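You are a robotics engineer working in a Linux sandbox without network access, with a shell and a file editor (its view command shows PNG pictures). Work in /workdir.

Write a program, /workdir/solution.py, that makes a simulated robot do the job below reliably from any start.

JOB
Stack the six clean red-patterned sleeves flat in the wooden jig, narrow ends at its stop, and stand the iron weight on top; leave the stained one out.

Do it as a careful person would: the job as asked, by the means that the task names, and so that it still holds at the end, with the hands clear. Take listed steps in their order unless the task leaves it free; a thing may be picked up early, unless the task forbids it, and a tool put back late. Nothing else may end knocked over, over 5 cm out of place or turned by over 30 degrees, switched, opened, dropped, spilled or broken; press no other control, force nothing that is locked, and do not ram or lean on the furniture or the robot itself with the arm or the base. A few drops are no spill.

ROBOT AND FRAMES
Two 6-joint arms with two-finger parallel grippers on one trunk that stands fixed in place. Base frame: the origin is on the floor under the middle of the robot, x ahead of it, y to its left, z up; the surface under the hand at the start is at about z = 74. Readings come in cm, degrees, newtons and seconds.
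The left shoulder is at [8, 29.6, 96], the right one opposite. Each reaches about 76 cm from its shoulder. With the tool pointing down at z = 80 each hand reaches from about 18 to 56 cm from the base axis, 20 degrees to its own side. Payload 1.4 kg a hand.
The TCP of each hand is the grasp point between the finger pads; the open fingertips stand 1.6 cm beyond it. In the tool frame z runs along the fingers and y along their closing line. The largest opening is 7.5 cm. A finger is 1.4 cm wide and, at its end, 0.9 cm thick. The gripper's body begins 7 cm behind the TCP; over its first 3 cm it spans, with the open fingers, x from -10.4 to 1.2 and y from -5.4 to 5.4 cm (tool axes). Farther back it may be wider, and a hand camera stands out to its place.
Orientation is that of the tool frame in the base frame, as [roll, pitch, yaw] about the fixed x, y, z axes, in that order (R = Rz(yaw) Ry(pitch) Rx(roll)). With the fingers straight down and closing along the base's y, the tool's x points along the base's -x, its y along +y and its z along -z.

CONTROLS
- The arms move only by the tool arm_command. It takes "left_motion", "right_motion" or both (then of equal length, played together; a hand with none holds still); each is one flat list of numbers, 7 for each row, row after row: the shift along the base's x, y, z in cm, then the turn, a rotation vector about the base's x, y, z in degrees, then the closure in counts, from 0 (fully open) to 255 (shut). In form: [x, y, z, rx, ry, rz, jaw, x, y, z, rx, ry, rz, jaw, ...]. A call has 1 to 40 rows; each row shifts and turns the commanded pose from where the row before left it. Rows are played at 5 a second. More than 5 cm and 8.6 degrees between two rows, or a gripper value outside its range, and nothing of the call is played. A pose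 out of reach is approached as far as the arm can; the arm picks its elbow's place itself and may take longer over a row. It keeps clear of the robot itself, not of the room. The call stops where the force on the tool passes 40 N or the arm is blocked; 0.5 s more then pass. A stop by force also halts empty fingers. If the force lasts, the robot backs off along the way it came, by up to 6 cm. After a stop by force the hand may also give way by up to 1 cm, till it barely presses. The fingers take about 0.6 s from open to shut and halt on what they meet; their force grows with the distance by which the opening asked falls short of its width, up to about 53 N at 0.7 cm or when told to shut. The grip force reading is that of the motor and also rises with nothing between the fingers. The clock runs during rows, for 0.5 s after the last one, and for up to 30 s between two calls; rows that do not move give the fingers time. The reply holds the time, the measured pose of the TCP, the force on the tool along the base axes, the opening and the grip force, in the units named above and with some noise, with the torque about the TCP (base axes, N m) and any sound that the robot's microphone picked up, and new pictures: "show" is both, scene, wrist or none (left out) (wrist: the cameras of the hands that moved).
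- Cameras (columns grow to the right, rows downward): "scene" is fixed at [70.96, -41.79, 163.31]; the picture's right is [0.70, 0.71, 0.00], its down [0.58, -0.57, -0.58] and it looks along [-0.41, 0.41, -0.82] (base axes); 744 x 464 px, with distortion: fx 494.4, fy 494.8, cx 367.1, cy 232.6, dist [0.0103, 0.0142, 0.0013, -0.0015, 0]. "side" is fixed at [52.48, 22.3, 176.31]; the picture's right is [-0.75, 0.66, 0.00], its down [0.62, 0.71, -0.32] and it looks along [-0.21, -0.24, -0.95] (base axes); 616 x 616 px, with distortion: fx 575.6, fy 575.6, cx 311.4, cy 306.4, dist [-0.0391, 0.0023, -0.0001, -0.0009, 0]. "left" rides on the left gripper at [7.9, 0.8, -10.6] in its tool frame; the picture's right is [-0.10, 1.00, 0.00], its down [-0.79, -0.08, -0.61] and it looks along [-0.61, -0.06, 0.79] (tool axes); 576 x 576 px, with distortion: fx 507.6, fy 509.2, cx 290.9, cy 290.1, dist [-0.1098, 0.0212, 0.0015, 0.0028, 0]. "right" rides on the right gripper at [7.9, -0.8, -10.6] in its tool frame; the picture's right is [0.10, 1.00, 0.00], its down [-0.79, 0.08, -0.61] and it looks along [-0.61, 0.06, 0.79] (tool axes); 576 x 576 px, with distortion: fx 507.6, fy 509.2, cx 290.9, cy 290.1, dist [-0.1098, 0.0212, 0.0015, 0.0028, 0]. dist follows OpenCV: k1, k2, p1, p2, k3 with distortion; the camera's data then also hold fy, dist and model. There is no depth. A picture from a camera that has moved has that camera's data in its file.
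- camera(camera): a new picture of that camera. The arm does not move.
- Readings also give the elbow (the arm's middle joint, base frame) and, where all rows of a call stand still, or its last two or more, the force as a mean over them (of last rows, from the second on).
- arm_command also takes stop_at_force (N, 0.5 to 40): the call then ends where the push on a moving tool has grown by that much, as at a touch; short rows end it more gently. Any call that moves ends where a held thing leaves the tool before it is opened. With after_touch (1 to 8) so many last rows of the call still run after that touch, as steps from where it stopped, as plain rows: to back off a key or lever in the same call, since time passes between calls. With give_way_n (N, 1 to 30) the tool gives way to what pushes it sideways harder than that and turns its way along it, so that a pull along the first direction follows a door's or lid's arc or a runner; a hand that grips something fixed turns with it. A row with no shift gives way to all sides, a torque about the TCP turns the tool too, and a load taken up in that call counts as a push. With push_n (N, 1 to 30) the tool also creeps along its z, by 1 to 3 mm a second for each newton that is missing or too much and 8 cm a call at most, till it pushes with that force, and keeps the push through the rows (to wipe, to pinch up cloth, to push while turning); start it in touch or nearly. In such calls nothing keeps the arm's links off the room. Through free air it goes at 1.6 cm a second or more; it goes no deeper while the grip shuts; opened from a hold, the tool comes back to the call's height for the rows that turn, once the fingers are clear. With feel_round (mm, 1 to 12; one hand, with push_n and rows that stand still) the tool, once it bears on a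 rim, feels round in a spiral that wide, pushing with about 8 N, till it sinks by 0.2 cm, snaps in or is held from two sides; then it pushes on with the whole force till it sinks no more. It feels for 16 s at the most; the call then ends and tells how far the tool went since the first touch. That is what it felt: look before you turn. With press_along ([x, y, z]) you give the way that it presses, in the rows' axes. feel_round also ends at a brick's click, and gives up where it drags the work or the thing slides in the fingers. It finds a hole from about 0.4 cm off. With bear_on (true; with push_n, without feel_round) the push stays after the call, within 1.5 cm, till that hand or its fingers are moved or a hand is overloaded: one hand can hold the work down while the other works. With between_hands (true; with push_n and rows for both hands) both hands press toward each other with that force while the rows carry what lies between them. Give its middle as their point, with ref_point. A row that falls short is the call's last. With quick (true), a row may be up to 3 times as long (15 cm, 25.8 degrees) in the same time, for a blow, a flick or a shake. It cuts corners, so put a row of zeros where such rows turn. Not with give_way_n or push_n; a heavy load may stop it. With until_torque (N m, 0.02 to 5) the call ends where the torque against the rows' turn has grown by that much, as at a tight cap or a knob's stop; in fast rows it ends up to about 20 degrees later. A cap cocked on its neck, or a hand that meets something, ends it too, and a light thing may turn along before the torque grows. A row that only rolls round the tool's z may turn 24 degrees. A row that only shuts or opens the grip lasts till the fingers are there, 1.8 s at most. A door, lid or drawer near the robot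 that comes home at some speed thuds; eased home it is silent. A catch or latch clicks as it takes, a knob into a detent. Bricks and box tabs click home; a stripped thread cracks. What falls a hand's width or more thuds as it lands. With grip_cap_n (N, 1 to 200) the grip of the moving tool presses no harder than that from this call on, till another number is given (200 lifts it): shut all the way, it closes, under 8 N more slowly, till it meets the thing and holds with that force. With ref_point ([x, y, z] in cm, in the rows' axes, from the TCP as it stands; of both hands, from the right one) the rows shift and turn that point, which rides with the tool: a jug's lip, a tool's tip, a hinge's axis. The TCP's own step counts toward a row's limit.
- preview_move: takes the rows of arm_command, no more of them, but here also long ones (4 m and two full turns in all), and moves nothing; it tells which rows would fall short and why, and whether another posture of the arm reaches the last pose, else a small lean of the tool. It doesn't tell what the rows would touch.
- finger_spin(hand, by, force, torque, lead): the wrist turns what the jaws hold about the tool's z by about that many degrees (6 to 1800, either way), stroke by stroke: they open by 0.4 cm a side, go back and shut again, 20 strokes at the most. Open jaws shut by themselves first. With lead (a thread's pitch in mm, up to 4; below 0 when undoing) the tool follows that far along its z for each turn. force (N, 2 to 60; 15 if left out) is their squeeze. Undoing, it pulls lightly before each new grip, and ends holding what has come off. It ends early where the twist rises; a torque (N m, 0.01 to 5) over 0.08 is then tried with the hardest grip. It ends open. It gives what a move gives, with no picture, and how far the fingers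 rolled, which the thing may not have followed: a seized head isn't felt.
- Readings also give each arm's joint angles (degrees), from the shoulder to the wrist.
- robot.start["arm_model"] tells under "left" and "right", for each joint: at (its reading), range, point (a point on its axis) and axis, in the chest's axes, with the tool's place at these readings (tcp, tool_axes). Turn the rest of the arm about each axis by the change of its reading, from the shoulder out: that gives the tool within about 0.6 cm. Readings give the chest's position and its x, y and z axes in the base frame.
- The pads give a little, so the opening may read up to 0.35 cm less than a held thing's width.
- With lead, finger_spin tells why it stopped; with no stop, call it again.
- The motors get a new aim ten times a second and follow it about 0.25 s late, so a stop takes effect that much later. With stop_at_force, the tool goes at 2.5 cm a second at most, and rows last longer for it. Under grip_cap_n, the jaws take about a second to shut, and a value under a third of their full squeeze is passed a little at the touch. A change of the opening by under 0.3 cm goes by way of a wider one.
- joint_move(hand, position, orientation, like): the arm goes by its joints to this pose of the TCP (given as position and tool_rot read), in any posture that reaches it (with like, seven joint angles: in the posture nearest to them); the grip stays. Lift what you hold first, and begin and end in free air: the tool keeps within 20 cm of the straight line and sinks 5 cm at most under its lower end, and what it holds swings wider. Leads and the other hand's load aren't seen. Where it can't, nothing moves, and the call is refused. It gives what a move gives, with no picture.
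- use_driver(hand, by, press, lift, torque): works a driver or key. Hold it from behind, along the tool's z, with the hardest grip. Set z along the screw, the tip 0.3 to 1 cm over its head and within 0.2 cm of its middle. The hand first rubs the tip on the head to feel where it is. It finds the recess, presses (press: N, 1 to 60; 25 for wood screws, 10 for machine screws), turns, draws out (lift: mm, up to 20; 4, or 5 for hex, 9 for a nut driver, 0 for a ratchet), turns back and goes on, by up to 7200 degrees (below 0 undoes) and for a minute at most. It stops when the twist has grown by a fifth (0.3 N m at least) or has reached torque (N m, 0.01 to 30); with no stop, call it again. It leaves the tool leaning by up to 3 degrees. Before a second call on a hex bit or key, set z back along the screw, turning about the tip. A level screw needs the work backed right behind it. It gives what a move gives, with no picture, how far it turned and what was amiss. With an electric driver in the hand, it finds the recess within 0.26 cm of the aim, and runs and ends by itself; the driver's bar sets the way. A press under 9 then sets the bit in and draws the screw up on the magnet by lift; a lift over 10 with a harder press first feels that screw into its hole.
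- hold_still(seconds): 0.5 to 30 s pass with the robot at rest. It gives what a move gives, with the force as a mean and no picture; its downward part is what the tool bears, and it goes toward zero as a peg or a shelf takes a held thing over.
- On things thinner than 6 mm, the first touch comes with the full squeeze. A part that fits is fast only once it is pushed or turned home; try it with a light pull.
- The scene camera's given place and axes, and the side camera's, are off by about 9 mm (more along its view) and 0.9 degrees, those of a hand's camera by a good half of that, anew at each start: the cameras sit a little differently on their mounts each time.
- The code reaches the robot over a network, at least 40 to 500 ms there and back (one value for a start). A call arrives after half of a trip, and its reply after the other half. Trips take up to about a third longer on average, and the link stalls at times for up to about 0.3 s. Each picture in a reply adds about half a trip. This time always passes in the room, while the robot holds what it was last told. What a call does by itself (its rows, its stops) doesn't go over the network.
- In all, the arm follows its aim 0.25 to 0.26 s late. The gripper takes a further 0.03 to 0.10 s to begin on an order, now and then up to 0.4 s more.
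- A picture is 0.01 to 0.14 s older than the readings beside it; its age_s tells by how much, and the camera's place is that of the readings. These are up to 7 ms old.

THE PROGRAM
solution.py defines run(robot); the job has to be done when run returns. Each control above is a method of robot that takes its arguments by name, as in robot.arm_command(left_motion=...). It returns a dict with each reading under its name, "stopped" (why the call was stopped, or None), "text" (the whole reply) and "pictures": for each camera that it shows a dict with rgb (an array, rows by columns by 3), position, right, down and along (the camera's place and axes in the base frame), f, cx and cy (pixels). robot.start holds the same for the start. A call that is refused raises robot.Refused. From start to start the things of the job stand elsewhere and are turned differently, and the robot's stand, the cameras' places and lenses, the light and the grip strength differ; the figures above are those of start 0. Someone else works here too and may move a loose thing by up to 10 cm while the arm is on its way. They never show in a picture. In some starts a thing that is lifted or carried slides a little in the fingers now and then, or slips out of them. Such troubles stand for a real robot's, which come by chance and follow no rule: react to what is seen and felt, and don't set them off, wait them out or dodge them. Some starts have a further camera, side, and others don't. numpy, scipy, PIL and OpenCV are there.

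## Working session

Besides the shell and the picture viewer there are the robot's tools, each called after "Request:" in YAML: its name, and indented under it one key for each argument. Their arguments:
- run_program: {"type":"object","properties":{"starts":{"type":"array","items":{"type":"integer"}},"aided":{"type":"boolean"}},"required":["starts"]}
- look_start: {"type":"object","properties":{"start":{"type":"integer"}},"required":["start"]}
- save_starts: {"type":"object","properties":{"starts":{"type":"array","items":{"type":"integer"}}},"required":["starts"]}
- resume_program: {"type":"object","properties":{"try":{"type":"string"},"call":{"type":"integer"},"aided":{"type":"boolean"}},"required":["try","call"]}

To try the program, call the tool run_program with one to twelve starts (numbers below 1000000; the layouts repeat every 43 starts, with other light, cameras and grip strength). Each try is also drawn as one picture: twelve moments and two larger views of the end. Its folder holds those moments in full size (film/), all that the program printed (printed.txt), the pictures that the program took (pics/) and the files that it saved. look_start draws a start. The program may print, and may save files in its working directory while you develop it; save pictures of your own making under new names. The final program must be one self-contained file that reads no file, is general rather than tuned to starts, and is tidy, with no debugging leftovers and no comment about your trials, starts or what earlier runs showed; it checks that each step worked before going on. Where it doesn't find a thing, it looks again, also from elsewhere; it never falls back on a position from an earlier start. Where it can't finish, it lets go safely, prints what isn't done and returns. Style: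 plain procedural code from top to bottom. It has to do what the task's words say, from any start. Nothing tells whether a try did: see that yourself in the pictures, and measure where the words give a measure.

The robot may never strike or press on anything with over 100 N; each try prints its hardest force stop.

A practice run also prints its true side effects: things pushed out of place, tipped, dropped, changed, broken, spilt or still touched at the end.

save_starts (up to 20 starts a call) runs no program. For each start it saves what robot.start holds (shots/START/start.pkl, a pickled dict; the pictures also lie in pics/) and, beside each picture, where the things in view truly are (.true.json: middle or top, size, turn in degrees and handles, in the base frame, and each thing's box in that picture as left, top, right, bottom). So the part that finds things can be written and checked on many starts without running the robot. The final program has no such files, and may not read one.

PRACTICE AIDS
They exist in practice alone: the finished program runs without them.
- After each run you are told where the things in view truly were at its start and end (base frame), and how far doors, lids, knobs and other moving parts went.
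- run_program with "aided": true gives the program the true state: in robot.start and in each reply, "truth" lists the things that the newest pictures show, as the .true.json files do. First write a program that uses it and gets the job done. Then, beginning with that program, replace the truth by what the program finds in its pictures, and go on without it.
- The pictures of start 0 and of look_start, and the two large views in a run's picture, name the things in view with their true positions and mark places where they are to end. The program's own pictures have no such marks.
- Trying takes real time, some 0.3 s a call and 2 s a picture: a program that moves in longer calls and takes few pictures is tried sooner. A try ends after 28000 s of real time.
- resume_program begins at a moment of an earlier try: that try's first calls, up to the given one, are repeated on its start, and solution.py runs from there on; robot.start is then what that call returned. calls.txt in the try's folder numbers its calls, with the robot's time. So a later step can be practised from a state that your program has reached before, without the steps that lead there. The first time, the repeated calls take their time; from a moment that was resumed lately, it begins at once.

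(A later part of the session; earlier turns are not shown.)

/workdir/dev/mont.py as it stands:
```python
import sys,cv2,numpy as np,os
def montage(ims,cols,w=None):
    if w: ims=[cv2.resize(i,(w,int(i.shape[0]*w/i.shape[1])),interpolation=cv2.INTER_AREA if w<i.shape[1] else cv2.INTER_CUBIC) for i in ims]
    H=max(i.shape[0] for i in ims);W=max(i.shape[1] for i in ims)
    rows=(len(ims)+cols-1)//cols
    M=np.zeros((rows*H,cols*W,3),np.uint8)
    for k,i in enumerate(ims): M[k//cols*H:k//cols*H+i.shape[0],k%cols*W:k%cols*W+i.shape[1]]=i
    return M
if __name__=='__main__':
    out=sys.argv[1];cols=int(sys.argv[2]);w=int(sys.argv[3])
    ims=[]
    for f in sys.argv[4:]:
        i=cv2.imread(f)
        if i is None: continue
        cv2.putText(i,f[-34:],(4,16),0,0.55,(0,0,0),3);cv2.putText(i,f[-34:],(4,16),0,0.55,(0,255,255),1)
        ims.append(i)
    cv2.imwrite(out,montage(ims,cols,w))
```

View /workdir/dev/m1.png

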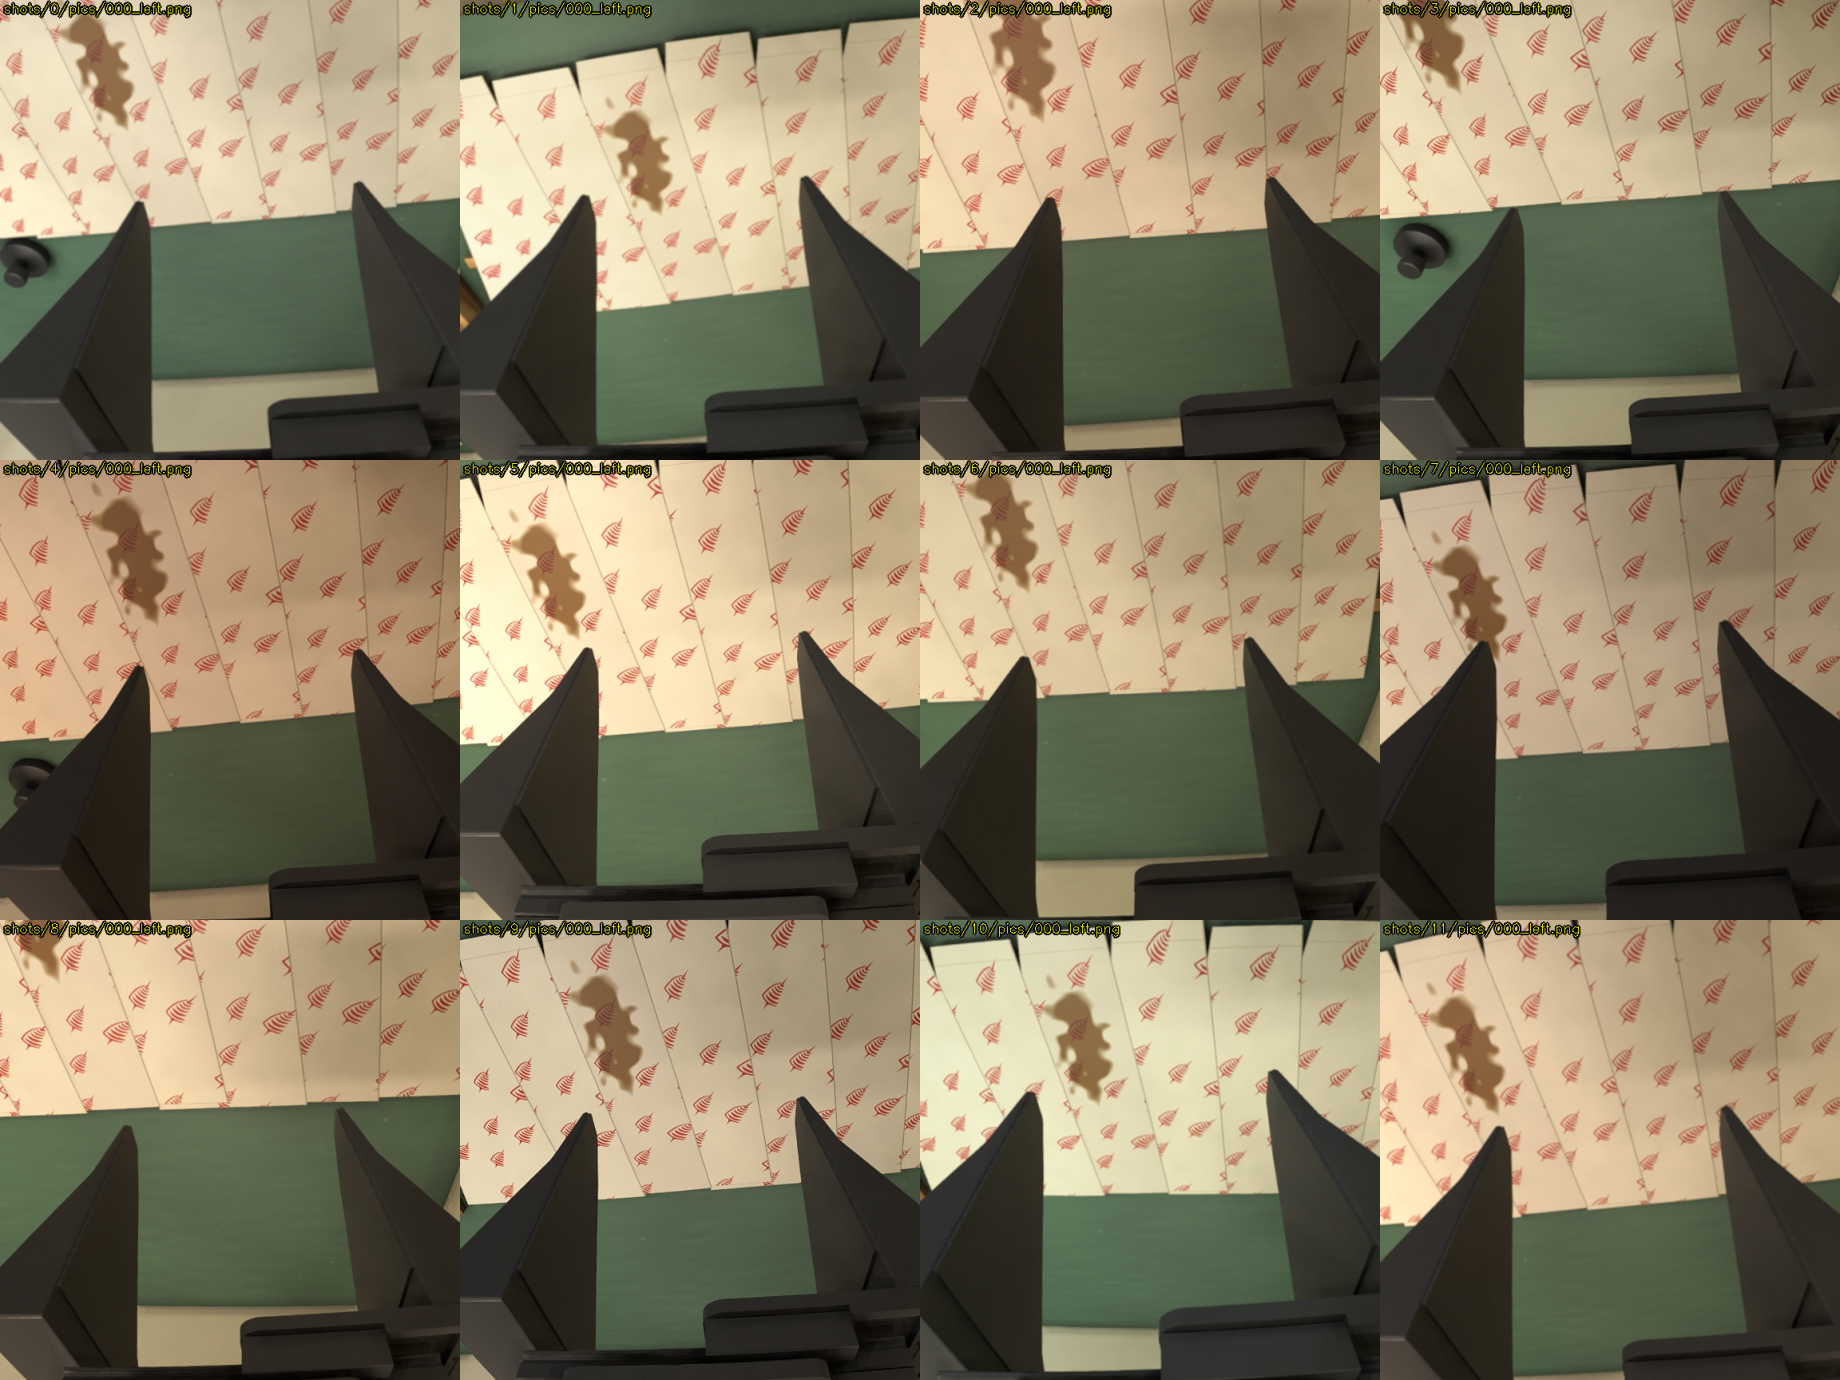

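View /workdir/dev/a.png

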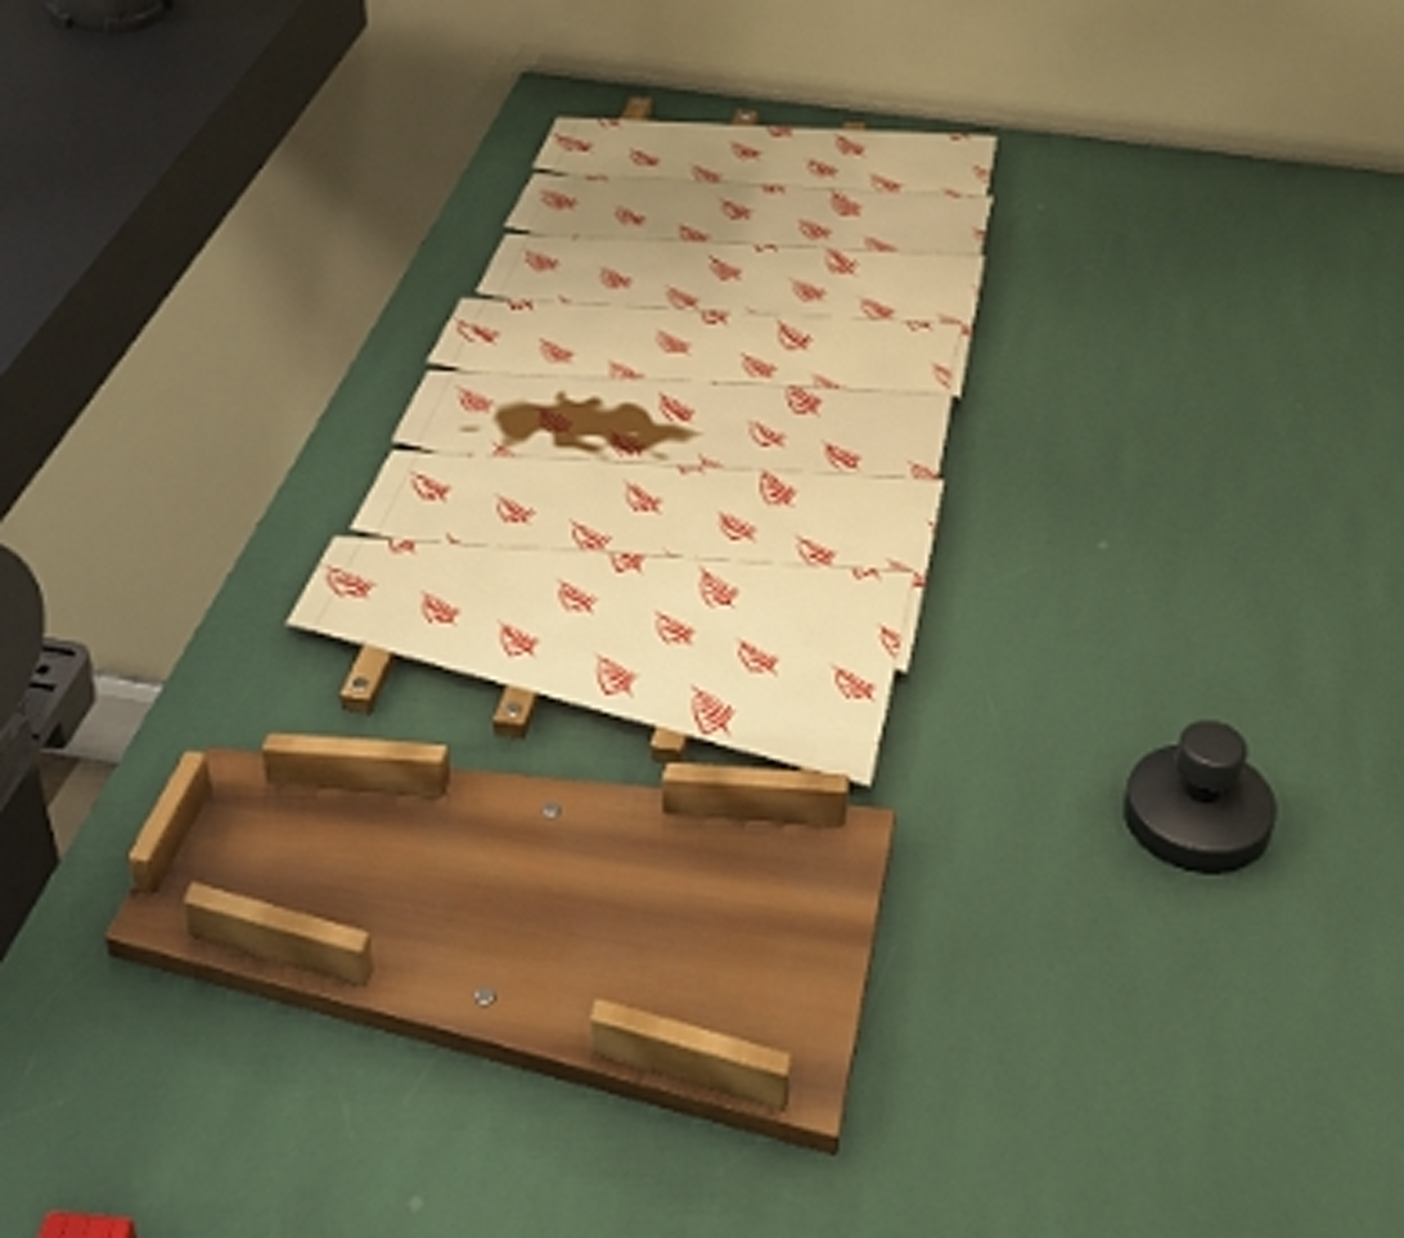

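```bash
cd /workdir; cat > dev/cam.py <<'E'
import numpy as np,cv2,pickle,json,glob
def K(p): return np.array([[p['f'],0,p['cx']],[0,p.get('fy',p['f']),p['cy']],[0,0,1.]])
def Rc(p):
    M=np.array([p['right'],p['down'],p['along']],float).T
    u,_,v=np.linalg.svd(M); return u@v
def proj(p,X):
    X=np.asarray(X,float).reshape(-1,3)
    c=(X-np.array(p['position']))@Rc(p)
    return cv2.projectPoints(c,np.zeros(3),np.zeros(3),K(p),np.array(p.get('dist',[0]*5),float))[0].reshape(-1,2)
def rays(p,uv):
    n=cv2.undistortPointsIter(np.asarray(uv,float).reshape(-1,1,2),K(p),np.array(p.get('dist',[0]*5),float),None,None,(3,30,1e-9)).reshape(-1,2)
    return np.c_[n,np.ones(len(n))]@Rc(p).T
def onz(p,uv,z):
    d=rays(p,uv);o=np.array(p['position'])
    return o+d*((z-o[2])/d[:,2])[:,None]
def ortho(p,x0,x1,y0,y1,z,s):
    # up = +x, left = +y
    xs=x1-(np.arange(int((x1-x0)*s))+.5)/s; ys=y1-(np.arange(int((y1-y0)*s))+.5)/s
    X,Y=np.meshgrid(xs,ys,indexing='ij')
    uv=proj(p,np.c_[X.ravel(),Y.ravel(),np.full(X.size,z)]).reshape(*X.shape,2).astype(np.float32)
    return cv2.remap(p['rgb'],uv[...,0],uv[...,1],cv2.INTER_CUBIC)
def load(s): return pickle.load(open(f'/workdir/shots/{s}/start.pkl','rb'))
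def truth(s):
    th={}
    for f in glob.glob(f'/workdir/shots/{s}/pics/*.true.json'):
        for t in json.load(open(f))['things']: th[(t['name'],tuple(t['centre']))]=t
    return list(th.values())
def loadpic(f):
    p=json.load(open(f.replace('.png','.json')));p['rgb']=cv2.imread(f)[...,::-1].copy();return p
E
cd dev; python3 - <<'E'
from cam import *
from mont import montage
ims=[]
for s,c in [(0,'scene'),(0,'side'),(3,'scene'),(3,'side')]:
    st=load(s);p=st['pictures'][c]
    im=ortho(p,5,80,-45,62,75,8)[...,::-1].copy()
    for x in range(10,80,10): cv2.line(im,(0,(80-x)*8),(12,(80-x)*8),(0,255,255));cv2.putText(im,str(x),(14,(80-x)*8+4),0,.4,(0,255,255))
    for y in range(-40,62,10): cv2.line(im,((62-y)*8,0),((62-y)*8,12),(0,255,255));cv2.putText(im,str(y),((62-y)*8-8,24),0,.4,(0,255,255))
    for t in truth(s):
        if 'corners' in t:
            for q in t['corners']: cv2.circle(im,(int((62-q[1])*8),int((80-q[0])*8)),2,(255,0,0),-1)
    ims.append(im)
cv2.imwrite('a.png',montage(ims,2))
E
```

```text
(no output)
```

View /workdir/dev/a.png

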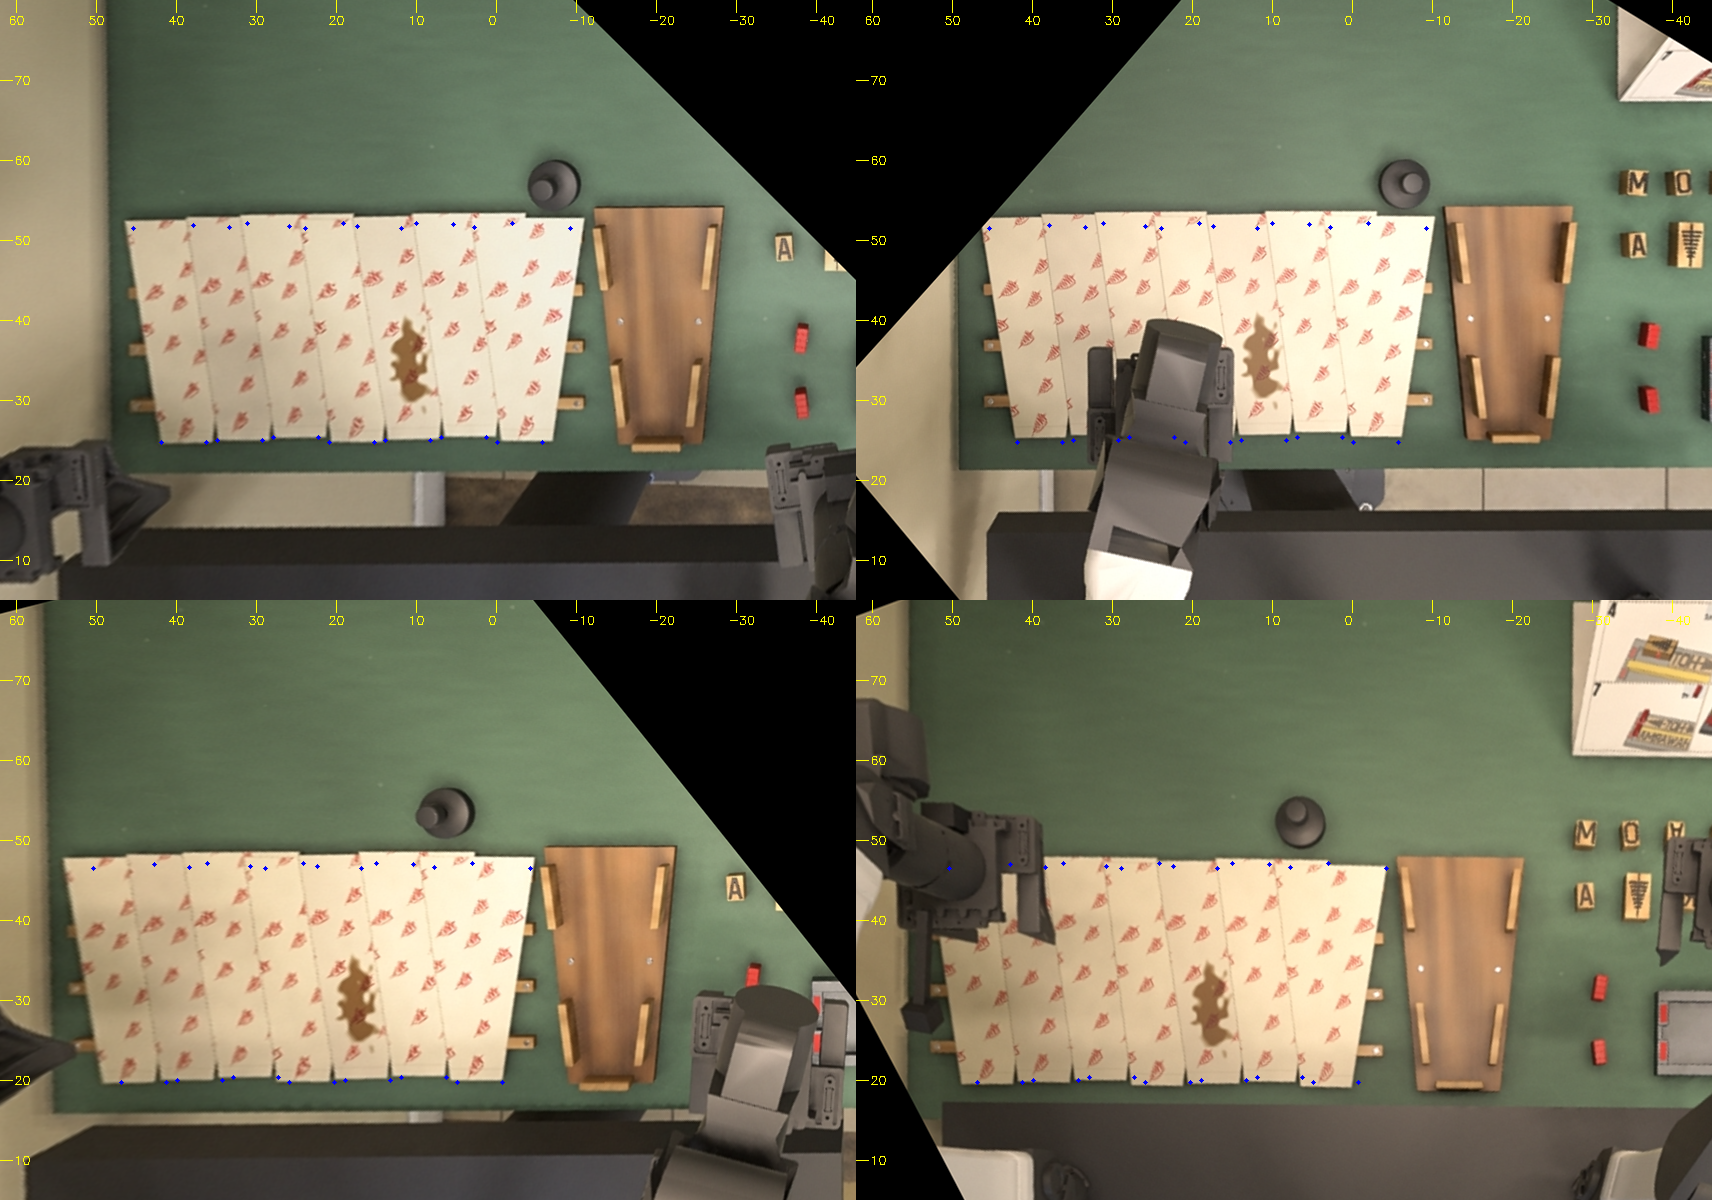

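```bash
cd /workdir; cat > dev/lib.py <<'E'
import numpy as np,cv2,pickle,json
from scipy.spatial.transform import Rotation as Rot
np.set_printoptions(precision=2,suppress=True,linewidth=160)
R0=np.diag([-1.,1,-1])
def rot(ax,deg): return Rot.from_euler(ax,deg,degrees=True).as_matrix()
class H:
    def __init__(s,robot,hand,jaw=0):
        s.r=robot;s.h=hand;s.last=robot.start;s.jaw=jaw;s.n=0
    def pos(s): return np.array(s.last[s.h+'_position'],float)
    def R(s): return rot('xyz',s.last[s.h+'_tool_rot'])
    def rows(s,d,rv,jaw=None,step=3.,astep=6.,n=None):
        if jaw is None: jaw=s.jaw
        if n is None: n=int(max(1,np.ceil(np.linalg.norm(d)/step),np.ceil(np.linalg.norm(rv)/astep)))
        return [float(v) for _ in range(n) for v in (*(np.array(d)/n),*(np.array(rv)/n),jaw)]
    def cmd(s,rows,**k):
        s.jaw=rows[-1]
        s.last=s.r.arm_command(**{s.h+'_motion':rows},**k);return s.last
    def rel(s,d,rv=(0,0,0),jaw=None,step=3.,n=None,still=0,**k):
        r=s.rows(d,rv,jaw,step,n=n); r+=[0,0,0,0,0,0,r[-1]]*still
        return s.cmd(r,**k)
    def go(s,p,R=None,jaw=None,it=2,step=3.,**k):
        for i in range(it):
            rv=np.zeros(3) if R is None else Rot.from_matrix(R@s.R().T).as_rotvec(degrees=True)
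            s.rel(np.array(p)-s.pos(),rv,jaw,step,**(k if i==it-1 else {}))
        return s.last
    def pr(s,tag=''):
        l=s.last;h=s.h
        print(tag,'t',l['t'],'p',l[h+'_position'],'r',l[h+'_tool_rot'],'F',l[h+'_force'],'gap',l[h+'_finger_gap'],'gf',l[h+'_grip_force'],'stop',l['stopped'],flush=True)
    def preview(s,p,R):
        rv=Rot.from_matrix(R@s.R().T).as_rotvec(degrees=True)
        return s.r.preview_move(**{s.h+'_motion':[float(v) for v in (*(np.array(p)-s.pos()),*rv,s.jaw)]})
def sleeves(rep):
    d={}
    for t in rep.get('truth',[]):
        if 'sleeve' in t['name']: d[tuple(t['centre'])]=t
    return sorted(d.values(),key=lambda t:t['centre'][1])
def prs(rep,idx=None):
    for i,t in enumerate(sleeves(rep)):
        if idx is None or i in idx: print('   ',t['name'][:5],t['centre'],t.get('corners'),t.get('top_z'))
E
cat > solution.py <<'E'
import sys; sys.path.insert(0,'/workdir/dev')
from lib import *
def run(robot):
    print([a for a in dir(robot) if not a.startswith('_')])
    L=H(robot,'left')
    print(robot.start['truth'][:2])
    for p in [(20.5,0,76.5),(22,0,76.5),(25,0,76.5),(21,-23,77),(25,-18,77),(31,-23,77),(21,49,77)]:
        for pitch in (0,15,-15):
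            print(p,pitch,L.preview(p,rot('y',pitch)@R0)['text'])
    L.go((28,-3,90),R0,show='both');L.pr()
    L.go((25.7,-3,82),R0,show='both');L.pr()
    L.go((25.7,-3,78.5),R0,show='both');L.pr()
    print(L.last['text'])
E
```

```text
(no output)
```

Request:
run_program:
  starts: [0]
  aided: true

```text
start 0: the program ran to its end; ended at 16 s after 27 calls; force stops 0; side effects: none; picture: runs/003_start0/film.png
truly, at the start (base frame, cm): red-patterned sleeve middle [38.4, 39.2, 75.0]; red-patterned sleeve middle [38.7, 31.9, 75.0]; red-patterned sleeve middle [39.0, 25.1, 75.0]; red-patterned sleeve middle [38.4, 17.9, 75.0]; red-patterned sleeve middle [39.0, 4.0, 75.0]; red-patterned sleeve middle [38.4, -3.1, 75.0]; round iron weight middle [55.5, -6.5, 76.3], turned -180.0 degrees; red locking key middle [28.5, -37.0, 75.0], turned -83.0 degrees; red locking key middle [36.5, -37.0, 75.0], turned -98.0 degrees; steel printing frame middle [31.0, -54.5, 74.9], turned -90.0 degrees; spit picture block middle [47.8, -41.5, 75.2], turned -2.0 degrees; stained red-patterned sleeve middle [38.7, 11.2, 75.0]; letter r block middle [47.8, -48.0, 75.2], turned -96.0 degrees; letter a block middle [47.8, -35.0, 75.2], turned -87.0 degrees; letter o block middle [55.5, -40.5, 75.2], turned -85.0 degrees; letter a block middle [55.5, -46.1, 75.2], turned 88.0 degrees
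truly, at the end (base frame, cm): red-patterned sleeve middle [38.4, 39.2, 75.0]; red-patterned sleeve middle [38.7, 31.9, 75.0]; red-patterned sleeve middle [39.0, 25.1, 75.0]; red-patterned sleeve middle [38.4, 17.9, 75.0]; red-patterned sleeve middle [39.0, 4.0, 75.0]; red-patterned sleeve middle [38.4, -3.1, 75.0]; round iron weight middle [55.5, -6.5, 76.3], turned -180.0 degrees; red locking key middle [28.5, -37.0, 75.0], turned -83.0 degrees; stained red-patterned sleeve middle [38.7, 11.2, 75.0]; red locking key middle [36.5, -37.0, 75.0], turned -98.0 degrees; steel printing frame middle [31.0, -54.5, 74.9], turned -90.0 degrees; spit picture block middle [47.8, -41.5, 75.2], turned -2.0 degrees; letter r block middle [47.8, -48.0, 75.2], turned -96.0 degrees; letter a block middle [47.8, -35.0, 75.2], turned -87.0 degrees; letter o block middle [55.5, -40.5, 75.2], turned -85.0 degrees; letter a block middle [55.5, -46.1, 75.2], turned 88.0 degrees
ith the tool turned by [-10.0, 11.0, -3.0] degrees about the base axes)
(25, -18, 77) 0 every row is in reach
(25, -18, 77) 15 left hand would fall short: row 1 (row 1: joint 4 at its end (1 is at the shoulder); short by 4.0 cm and 1.0 degrees; no clear posture reaches the last pose from here; it does with the tool turned by [-14.0, 0.0, 4.0] degrees about the base axes)
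(25, -18, 77) -15 left hand would fall short: row 1 (row 1: the arm would meet the robot's body; short by 2.1 cm and 1.0 degrees; no clear posture reaches the last pose from here; it does with the tool turned by [-10.0, 11.0, -3.0] degrees about the base axes)
(31, -23, 77) 0 left hand would fall short: row 1 (row 1: joint 4 at its end (1 is at the shoulder); short by 10.2 cm and 0.0 degrees; no clear posture reaches the last pose from here; it does with the tool turned by [-30.0, 0.0, 0.0] degrees about the base axes)
(31, -23, 77) 15 left hand would fall short: row 1 (row 1: joint 4 at its end (1 is at the shoulder); short by 14.6 cm and 4.0 degrees; no clear posture reaches the last pose from here)
(31, -23, 77) -15 left hand would fall short: row 1 (row 1: the arm can't take that pose from this posture; short by 6.4 cm and 1.0 degrees; no clear posture reaches the last pose from here; it does with the tool turned by [-29.0, 0.0, -8.0] degrees about the base axes)
(21, 49, 77) 0 every row is in reach
(21, 49, 77) 15 every row is in reach
(21, 49, 77) -15 every row is in reach
 t 9.9 p [27.96, -2.96, 90.07] r [179.9, -0.2, -179.4] F [-4.1, 7.1, -0.8] gap 7.48 gf 0.0 stop None
 t 12.8 p [25.88, -3.23, 81.84] r [-179.3, 0.4, -179.7] F [2.3, -0.7, 2.3] gap 7.48 gf 0.1 stop None
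 t 15.2 p [25.81, -3.29, 78.51] r [-179.4, 0.4, 180.0] F [0.4, 0.0, 2.3] gap 7.48 gf 0.0 stop None
t: 15.2
left_position: [25.81, -3.29, 78.51]
left_tool_rot: [-179.4, 0.4, 180.0]
left_force: [0.4, 0.0, 2.3]
left_torque: [0.06, 0.11, 0.01]
left_finger_gap: 7.48
left_grip_force: 0.0
left_joint angles: [54.0, 41.2, 0.0, 94.3, 43.8, 90.0, 54.0]
left_elbow: [17.68, 14.08, 115.75]
right_position: [28.97, -42.16, 96.47]
right_tool_rot: [-179.9, -1.2, 179.5]
right_force: [0.0, 0.4, -0.3]
right_torque: [0.01, 0.01, -0.01]
right_finger_gap: 7.52
right_grip_force: 0.0
right_joint angles: [-23.7, 7.0, 0.0, 100.8, 73.2, 90.5, -23.3]
right_elbow: [10.89, -32.19, 122.37]
left joints allow a turn about the tool's z of: [100.0, -60.0]
chest position: [0.01, 0.01, 96.0]
chest axes: [[1.0, 0.0, 0.0], [0.0, 1.0, 0.0], [0.0, 0.0, 1.0]]
```

```bash
cd /workdir; cut -c1-260 runs/003_start0/printed.txt | head -24; ls runs/003_start0 runs/003_start0/pics; cat runs/003_start0/calls.txt | cut -c1-150 | tail -8; python3 dev/mont.py dev/m1.png 3 600 runs/003_start0/pics/*left.png runs/003_start0/pics/*scene.png
```

```text
['Refused', 'start']
[{'name': 'red-patterned sleeve', 'centre': [38.4, 39.2, 75.0], 'corners': [[24.7, 41.8, 75.0], [24.7, 36.2, 75.0], [51.6, 33.3, 75.0], [51.4, 45.3, 75.0]], 'top_z': 75.1}, {'name': 'red-patterned sleeve', 'centre': [38.7, 31.9, 75.0], 'corners': [[25.0, 34.8,
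(20.5, 0, 76.5) 0 every row is in reach
(20.5, 0, 76.5) 15 every row is in reach
(20.5, 0, 76.5) -15 left hand would fall short: row 1 (row 1: the arm would meet the robot's body; short by 2.2 cm and 1.0 degrees; no clear posture reaches the last pose from here; it does with the tool turned by [0.0, 15.0, 0.0] degrees about the base axes)
(22, 0, 76.5) 0 every row is in reach
(22, 0, 76.5) 15 every row is in reach
(22, 0, 76.5) -15 left hand would fall short: row 1 (row 1: the arm would meet the robot's body; short by 2.1 cm and 1.0 degrees; no clear posture reaches the last pose from here; it does with the tool turned by [0.0, 15.0, 0.0] degrees about the base axes)
(25, 0, 76.5) 0 every row is in reach
(25, 0, 76.5) 15 every row is in reach
(25, 0, 76.5) -15 left hand would fall short: row 1 (row 1: the arm would meet the robot's body; short by 2.1 cm and 1.0 degrees; no clear posture reaches the last pose from here; it does with the tool turned by [0.0, 15.0, 0.0] degrees about the base axes)
(21, -23, 77) 0 left hand would fall short: row 1 (row 1: the arm can't take that pose from this posture; short by 4.4 cm and 0.0 degrees; no clear posture reaches the last pose from here; it does with the tool turned by [-15.0, 0.0, 0.0] degrees about the bas
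(21, -23, 77) 15 left hand would fall short: row 1 (row 1: joint 4 at its end (1 is at the shoulder); short by 7.3 cm and 2.0 degrees; no clear posture reaches the last pose from here; it does with the tool turned by [-29.0, 0.0, 8.0] degrees about the base ax
(21, -23, 77) -15 left hand would fall short: row 1 (row 1: the arm would meet the robot's body; short by 3.2 cm and 1.0 degrees; no clear posture reaches the last pose from here; it does with the tool turned by [-10.0, 11.0, -3.0] degrees about the base axes)
(25, -18, 77) 0 every row is in reach
(25, -18, 77) 15 left hand would fall short: row 1 (row 1: joint 4 at its end (1 is at the shoulder); short by 4.0 cm and 1.0 degrees; no clear posture reaches the last pose from here; it does with the tool turned by [-14.0, 0.0, 4.0] degrees about the base ax
(25, -18, 77) -15 left hand would fall short: row 1 (row 1: the arm would meet the robot's body; short by 2.1 cm and 1.0 degrees; no clear posture reaches the last pose from here; it does with the tool turned by [-10.0, 11.0, -3.0] degrees about the base axes)
(31, -23, 77) 0 left hand would fall short: row 1 (row 1: joint 4 at its end (1 is at the shoulder); short by 10.2 cm and 0.0 degrees; no clear posture reaches the last pose from here; it does with the tool turned by [-30.0, 0.0, 0.0] degrees about the base ax
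(31, -23, 77) 15 left hand would fall short: row 1 (row 1: joint 4 at its end (1 is at the shoulder); short by 14.6 cm and 4.0 degrees; no clear posture reaches the last pose from here)
(31, -23, 77) -15 left hand would fall short: row 1 (row 1: the arm can't take that pose from this posture; short by 6.4 cm and 1.0 degrees; no clear posture reaches the last pose from here; it does with the tool turned by [-29.0, 0.0, -8.0] degrees about the 
(21, 49, 77) 0 every row is in reach
(21, 49, 77) 15 every row is in reach
(21, 49, 77) -15 every row is in reach
 t 9.9 p [27.96, -2.96, 90.07] r [179.9, -0.2, -179.4] F [-4.1, 7.1, -0.8] gap 7.48 gf 0.0 stop None
runs/003_start0:
calls.txt
film
film.png
pics
printed.txt
solution.py

runs/003_start0/pics:
000_left.json
000_left.png
000_right.json
000_right.png
000_scene.json
000_scene.png
000_side.json
000_side.png
024_left.json
024_left.png
024_scene.json
024_scene.png
026_left.json
026_left.png
026_scene.json
026_scene.png
028_left.json
028_left.png
028_scene.json
028_scene.png
20 5.8 s preview_move
21 6.1 s preview_move
22 8.9 s arm_command
23 9.9 s arm_command
24 11.7 s arm_command
25 12.8 s arm_command
26 14.2 s arm_command
27 15.2 s arm_command
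```

View /workdir/dev/m1.png

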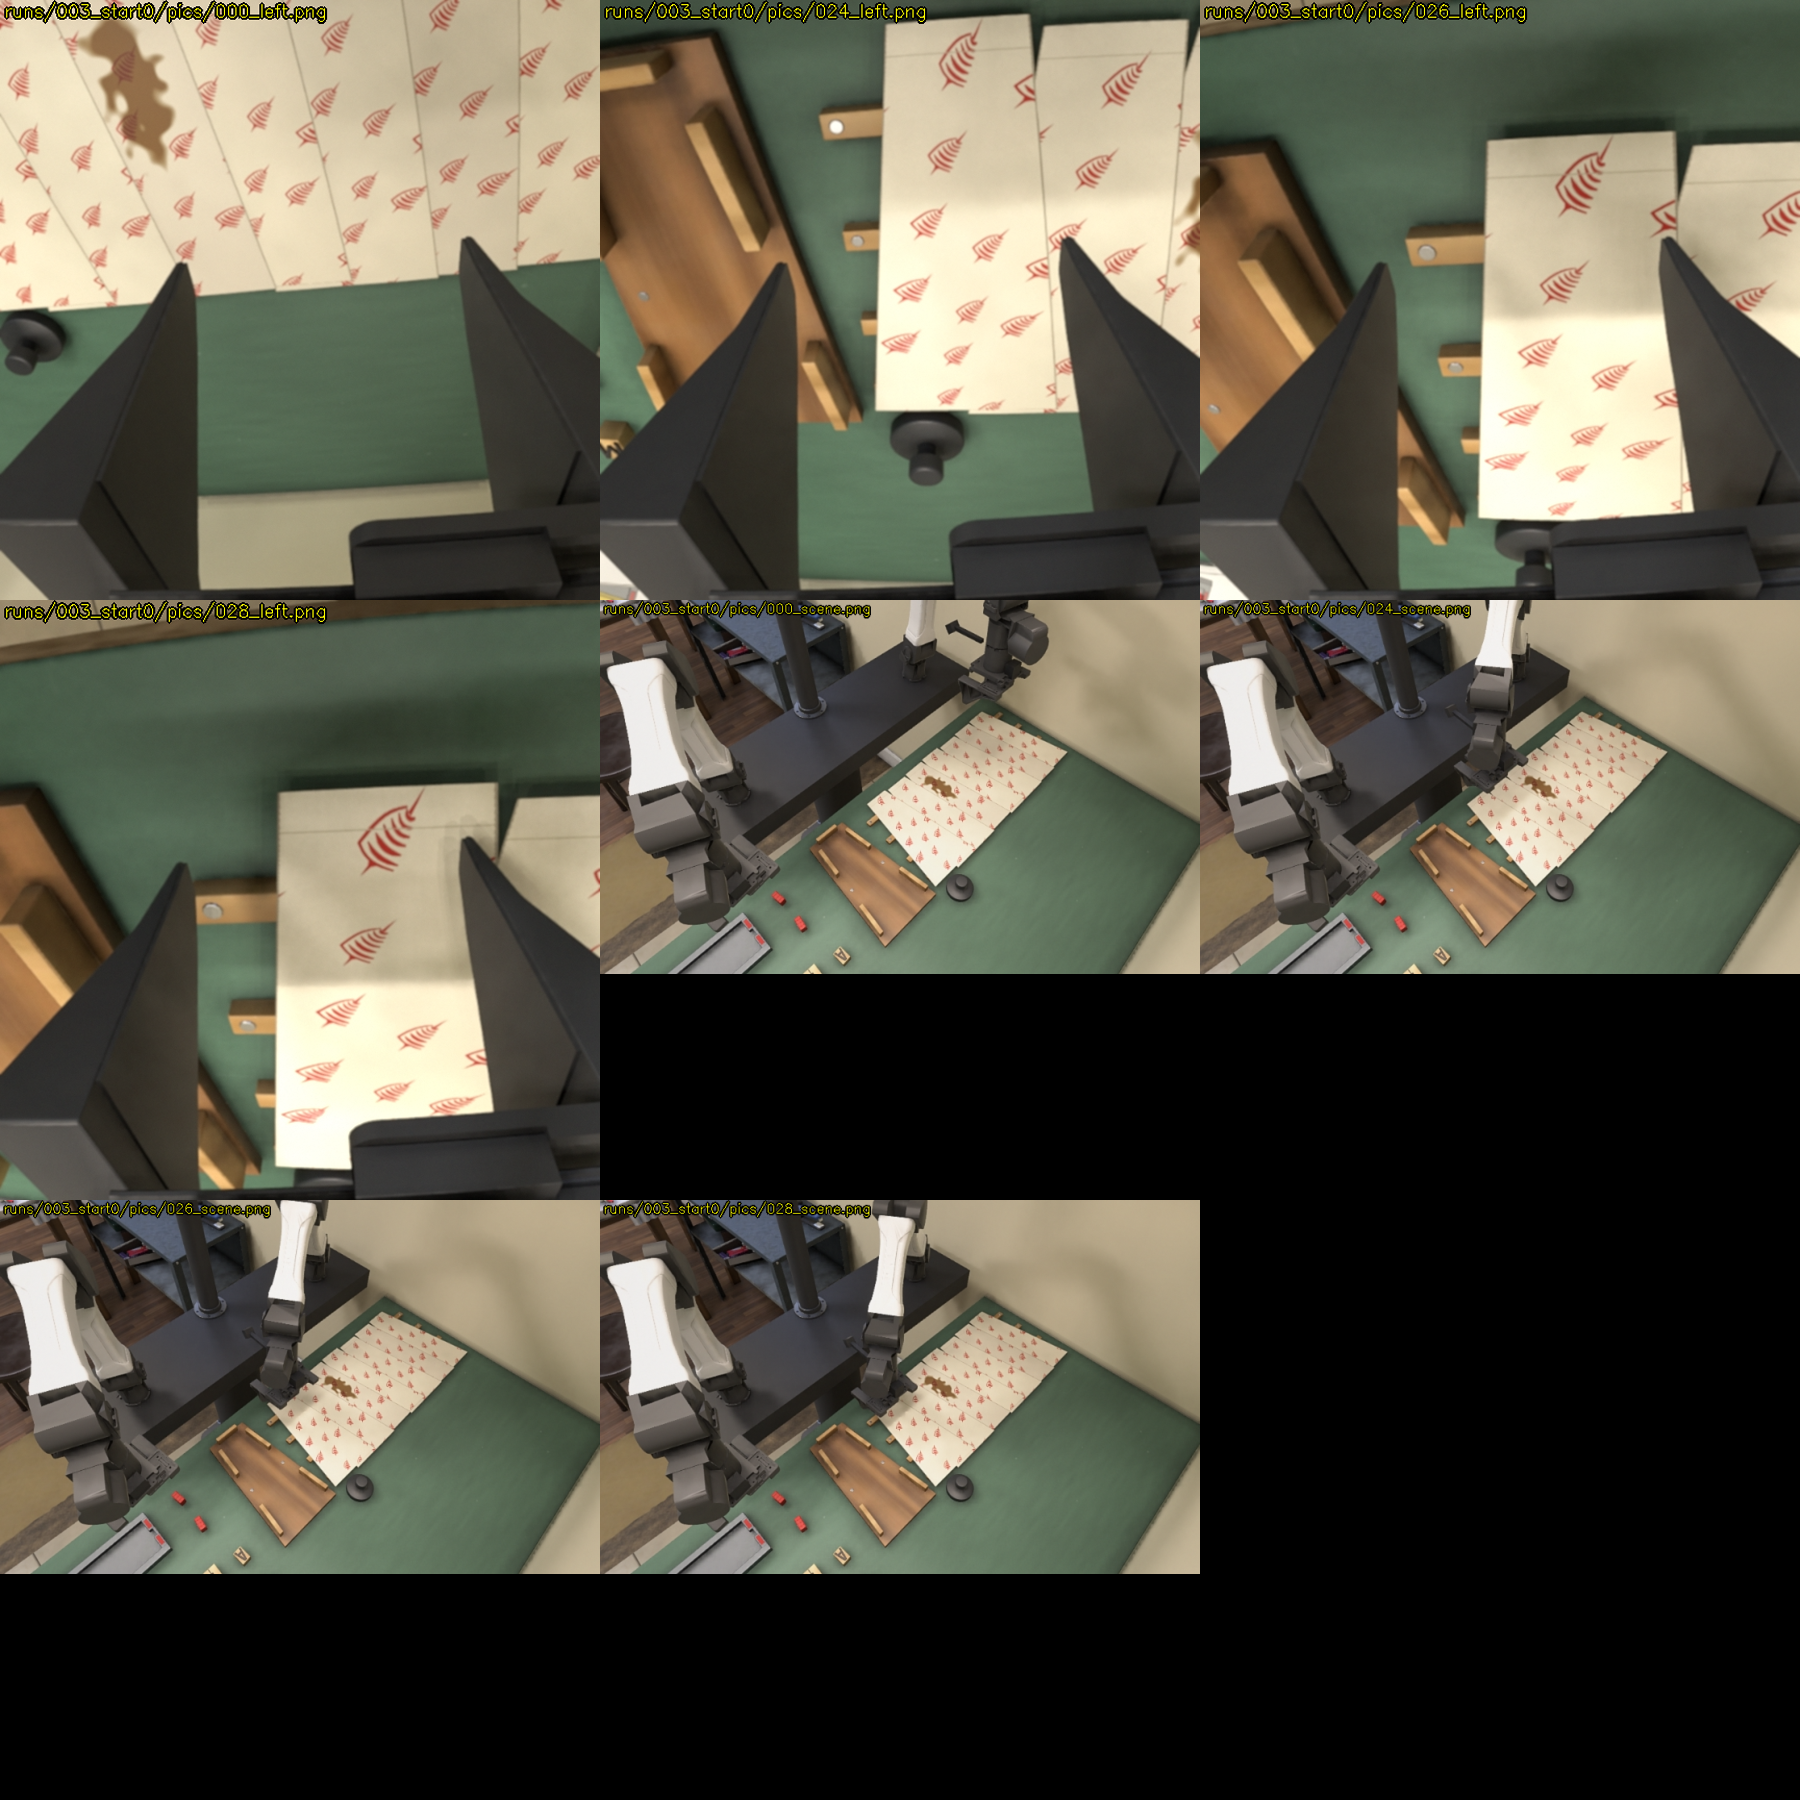

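```bash
cd /workdir/dev; cat > t1.py <<'E'
from cam import *
from scipy.optimize import least_squares
from scipy.spatial.transform import Rotation as Rot
np.set_printoptions(precision=2,suppress=True,linewidth=160)
P={n:loadpic(f'../runs/003_start0/pics/0{n}_left.png') for n in (24,26,28)}
k=576/600
obs={24:{'a0':(286,23),'a1':(429,14),'a2':(276,410),'b0':(443,26),'b1':(587,19),'b2':(370,414)},
26:{'a0':(288,140),'a1':(475,131),'a2':(278,517),'b0':(493,146)},
28:{'a0':(279,192),'a1':(497,182),'a2':(275,566),'b0':(519,198)}}
for n,o in obs.items():
    g=cv2.cvtColor(P[n]['rgb'],cv2.COLOR_RGB2GRAY)
    for key in o:
        c=cv2.cornerSubPix(g,np.float32([[np.array(o[key])*k]]),(4,4),(-1,-1),(3,30,.01))[0,0]
        print(n,key,np.array(o[key])*k,c);o[key]=c
def pts(d):
    L,w1,w2=d;out={}
    for nm,c,a in (('a',(38.4,-3.14),-.55),('b',(39.,3.95),-.2)):
        R=Rot.from_euler('z',a,degrees=True).as_matrix()
        for i,q in enumerate([(-L/2,-w1/2),(-L/2,w1/2),(L/2,-w2/2)]): out[nm+str(i)]=R@[*q,0]+[*c,75.05]
    return out
def cam(p,x):
    R=Rot.from_rotvec(x[:3],degrees=True).as_matrix()@Rc(p)
    return dict(p,position=np.array(p['position'])+x[3:6],right=R[:,0],down=R[:,1],along=R[:,2])
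def res(x):
    Q=pts(x[:3]);r=[]
    for i,n in enumerate(obs):
        c=cam(P[n],x[3+6*i:9+6*i])
        for key,uv in obs[n].items(): r+=list(proj(c,Q[key])[0]-uv)
        r+=list(x[3+6*i:6+6*i]/4)+list(x[6+6*i:9+6*i]/2)
    return np.array(r)
s=least_squares(res,np.r_[28,6.4,13,np.zeros(18)]);print(s.x[:3],s.x[3:].reshape(3,6),s.fun)
E
python3 t1.py
```

```text
24 a0 [274.56  22.08] [274.13  23.08]
24 a1 [411.84  13.44] [411.24  13.23]
24 a2 [264.96 393.6 ] [263.99 393.47]
24 b0 [425.28  24.96] [425.8   24.86]
24 b1 [563.52  18.24] [564.32  18.82]
24 b2 [355.2  397.44] [353.04 394.47]
26 a0 [276.48 134.4 ] [275.95 134.8 ]
26 a1 [456.   125.76] [455.03 125.83]
26 a2 [266.88 496.32] [266.99 496.46]
26 b0 [473.28 140.16] [472.96 139.81]
28 a0 [267.84 184.32] [267.74 184.54]
28 a1 [477.12 174.72] [476.72 175.28]
28 a2 [264.   543.36] [264.22 543.  ]
28 b0 [498.24 190.08] [496.93 190.6 ]
[27.07  6.33 13.8 ] [[-2.67 -3.22 -0.49 -0.62 -1.49 -0.5 ]
 [-3.57 -2.66 -0.41 -0.54 -1.28 -0.15]
 [-3.59 -2.73 -0.37 -0.6  -1.24 -0.21]] [-0.48  0.18  0.58 -0.07 -0.32 -0.75  0.43  0.06 -0.59 -0.17  0.36  0.74 -0.67 -0.81 -0.12 -0.31 -0.75 -0.25  0.03  0.03  0.01  0.   -0.02  0.03 -0.04 -0.05
 -0.89 -0.67 -0.1  -0.27 -0.64 -0.08  0.03  0.04 -0.04 -0.02 -0.02  0.03  0.01 -0.03 -0.9  -0.68 -0.09 -0.3  -0.62 -0.1 ]
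```

```bash
cd /workdir; cat > solution.py <<'E'
import sys; sys.path.insert(0,'/workdir/dev')
from lib import *
def run(robot):
    L=H(robot,'left')
    L.rel((-0.6,1.6,0),show='wrist');L.pr()
    L.rel((0,0,-1.3),n=3,show='wrist');L.pr();prs(L.last,[0,1])
    L.rel((0,0,-0.6),n=3,show='wrist');L.pr();prs(L.last,[0,1])
    L.rel((0,0,-0.6),n=3,show='wrist');L.pr();prs(L.last,[0,1])
    L.rel((0,0,-0.6),n=3,show='wrist');L.pr();prs(L.last,[0,1])
E
```

```text
(no output)
```

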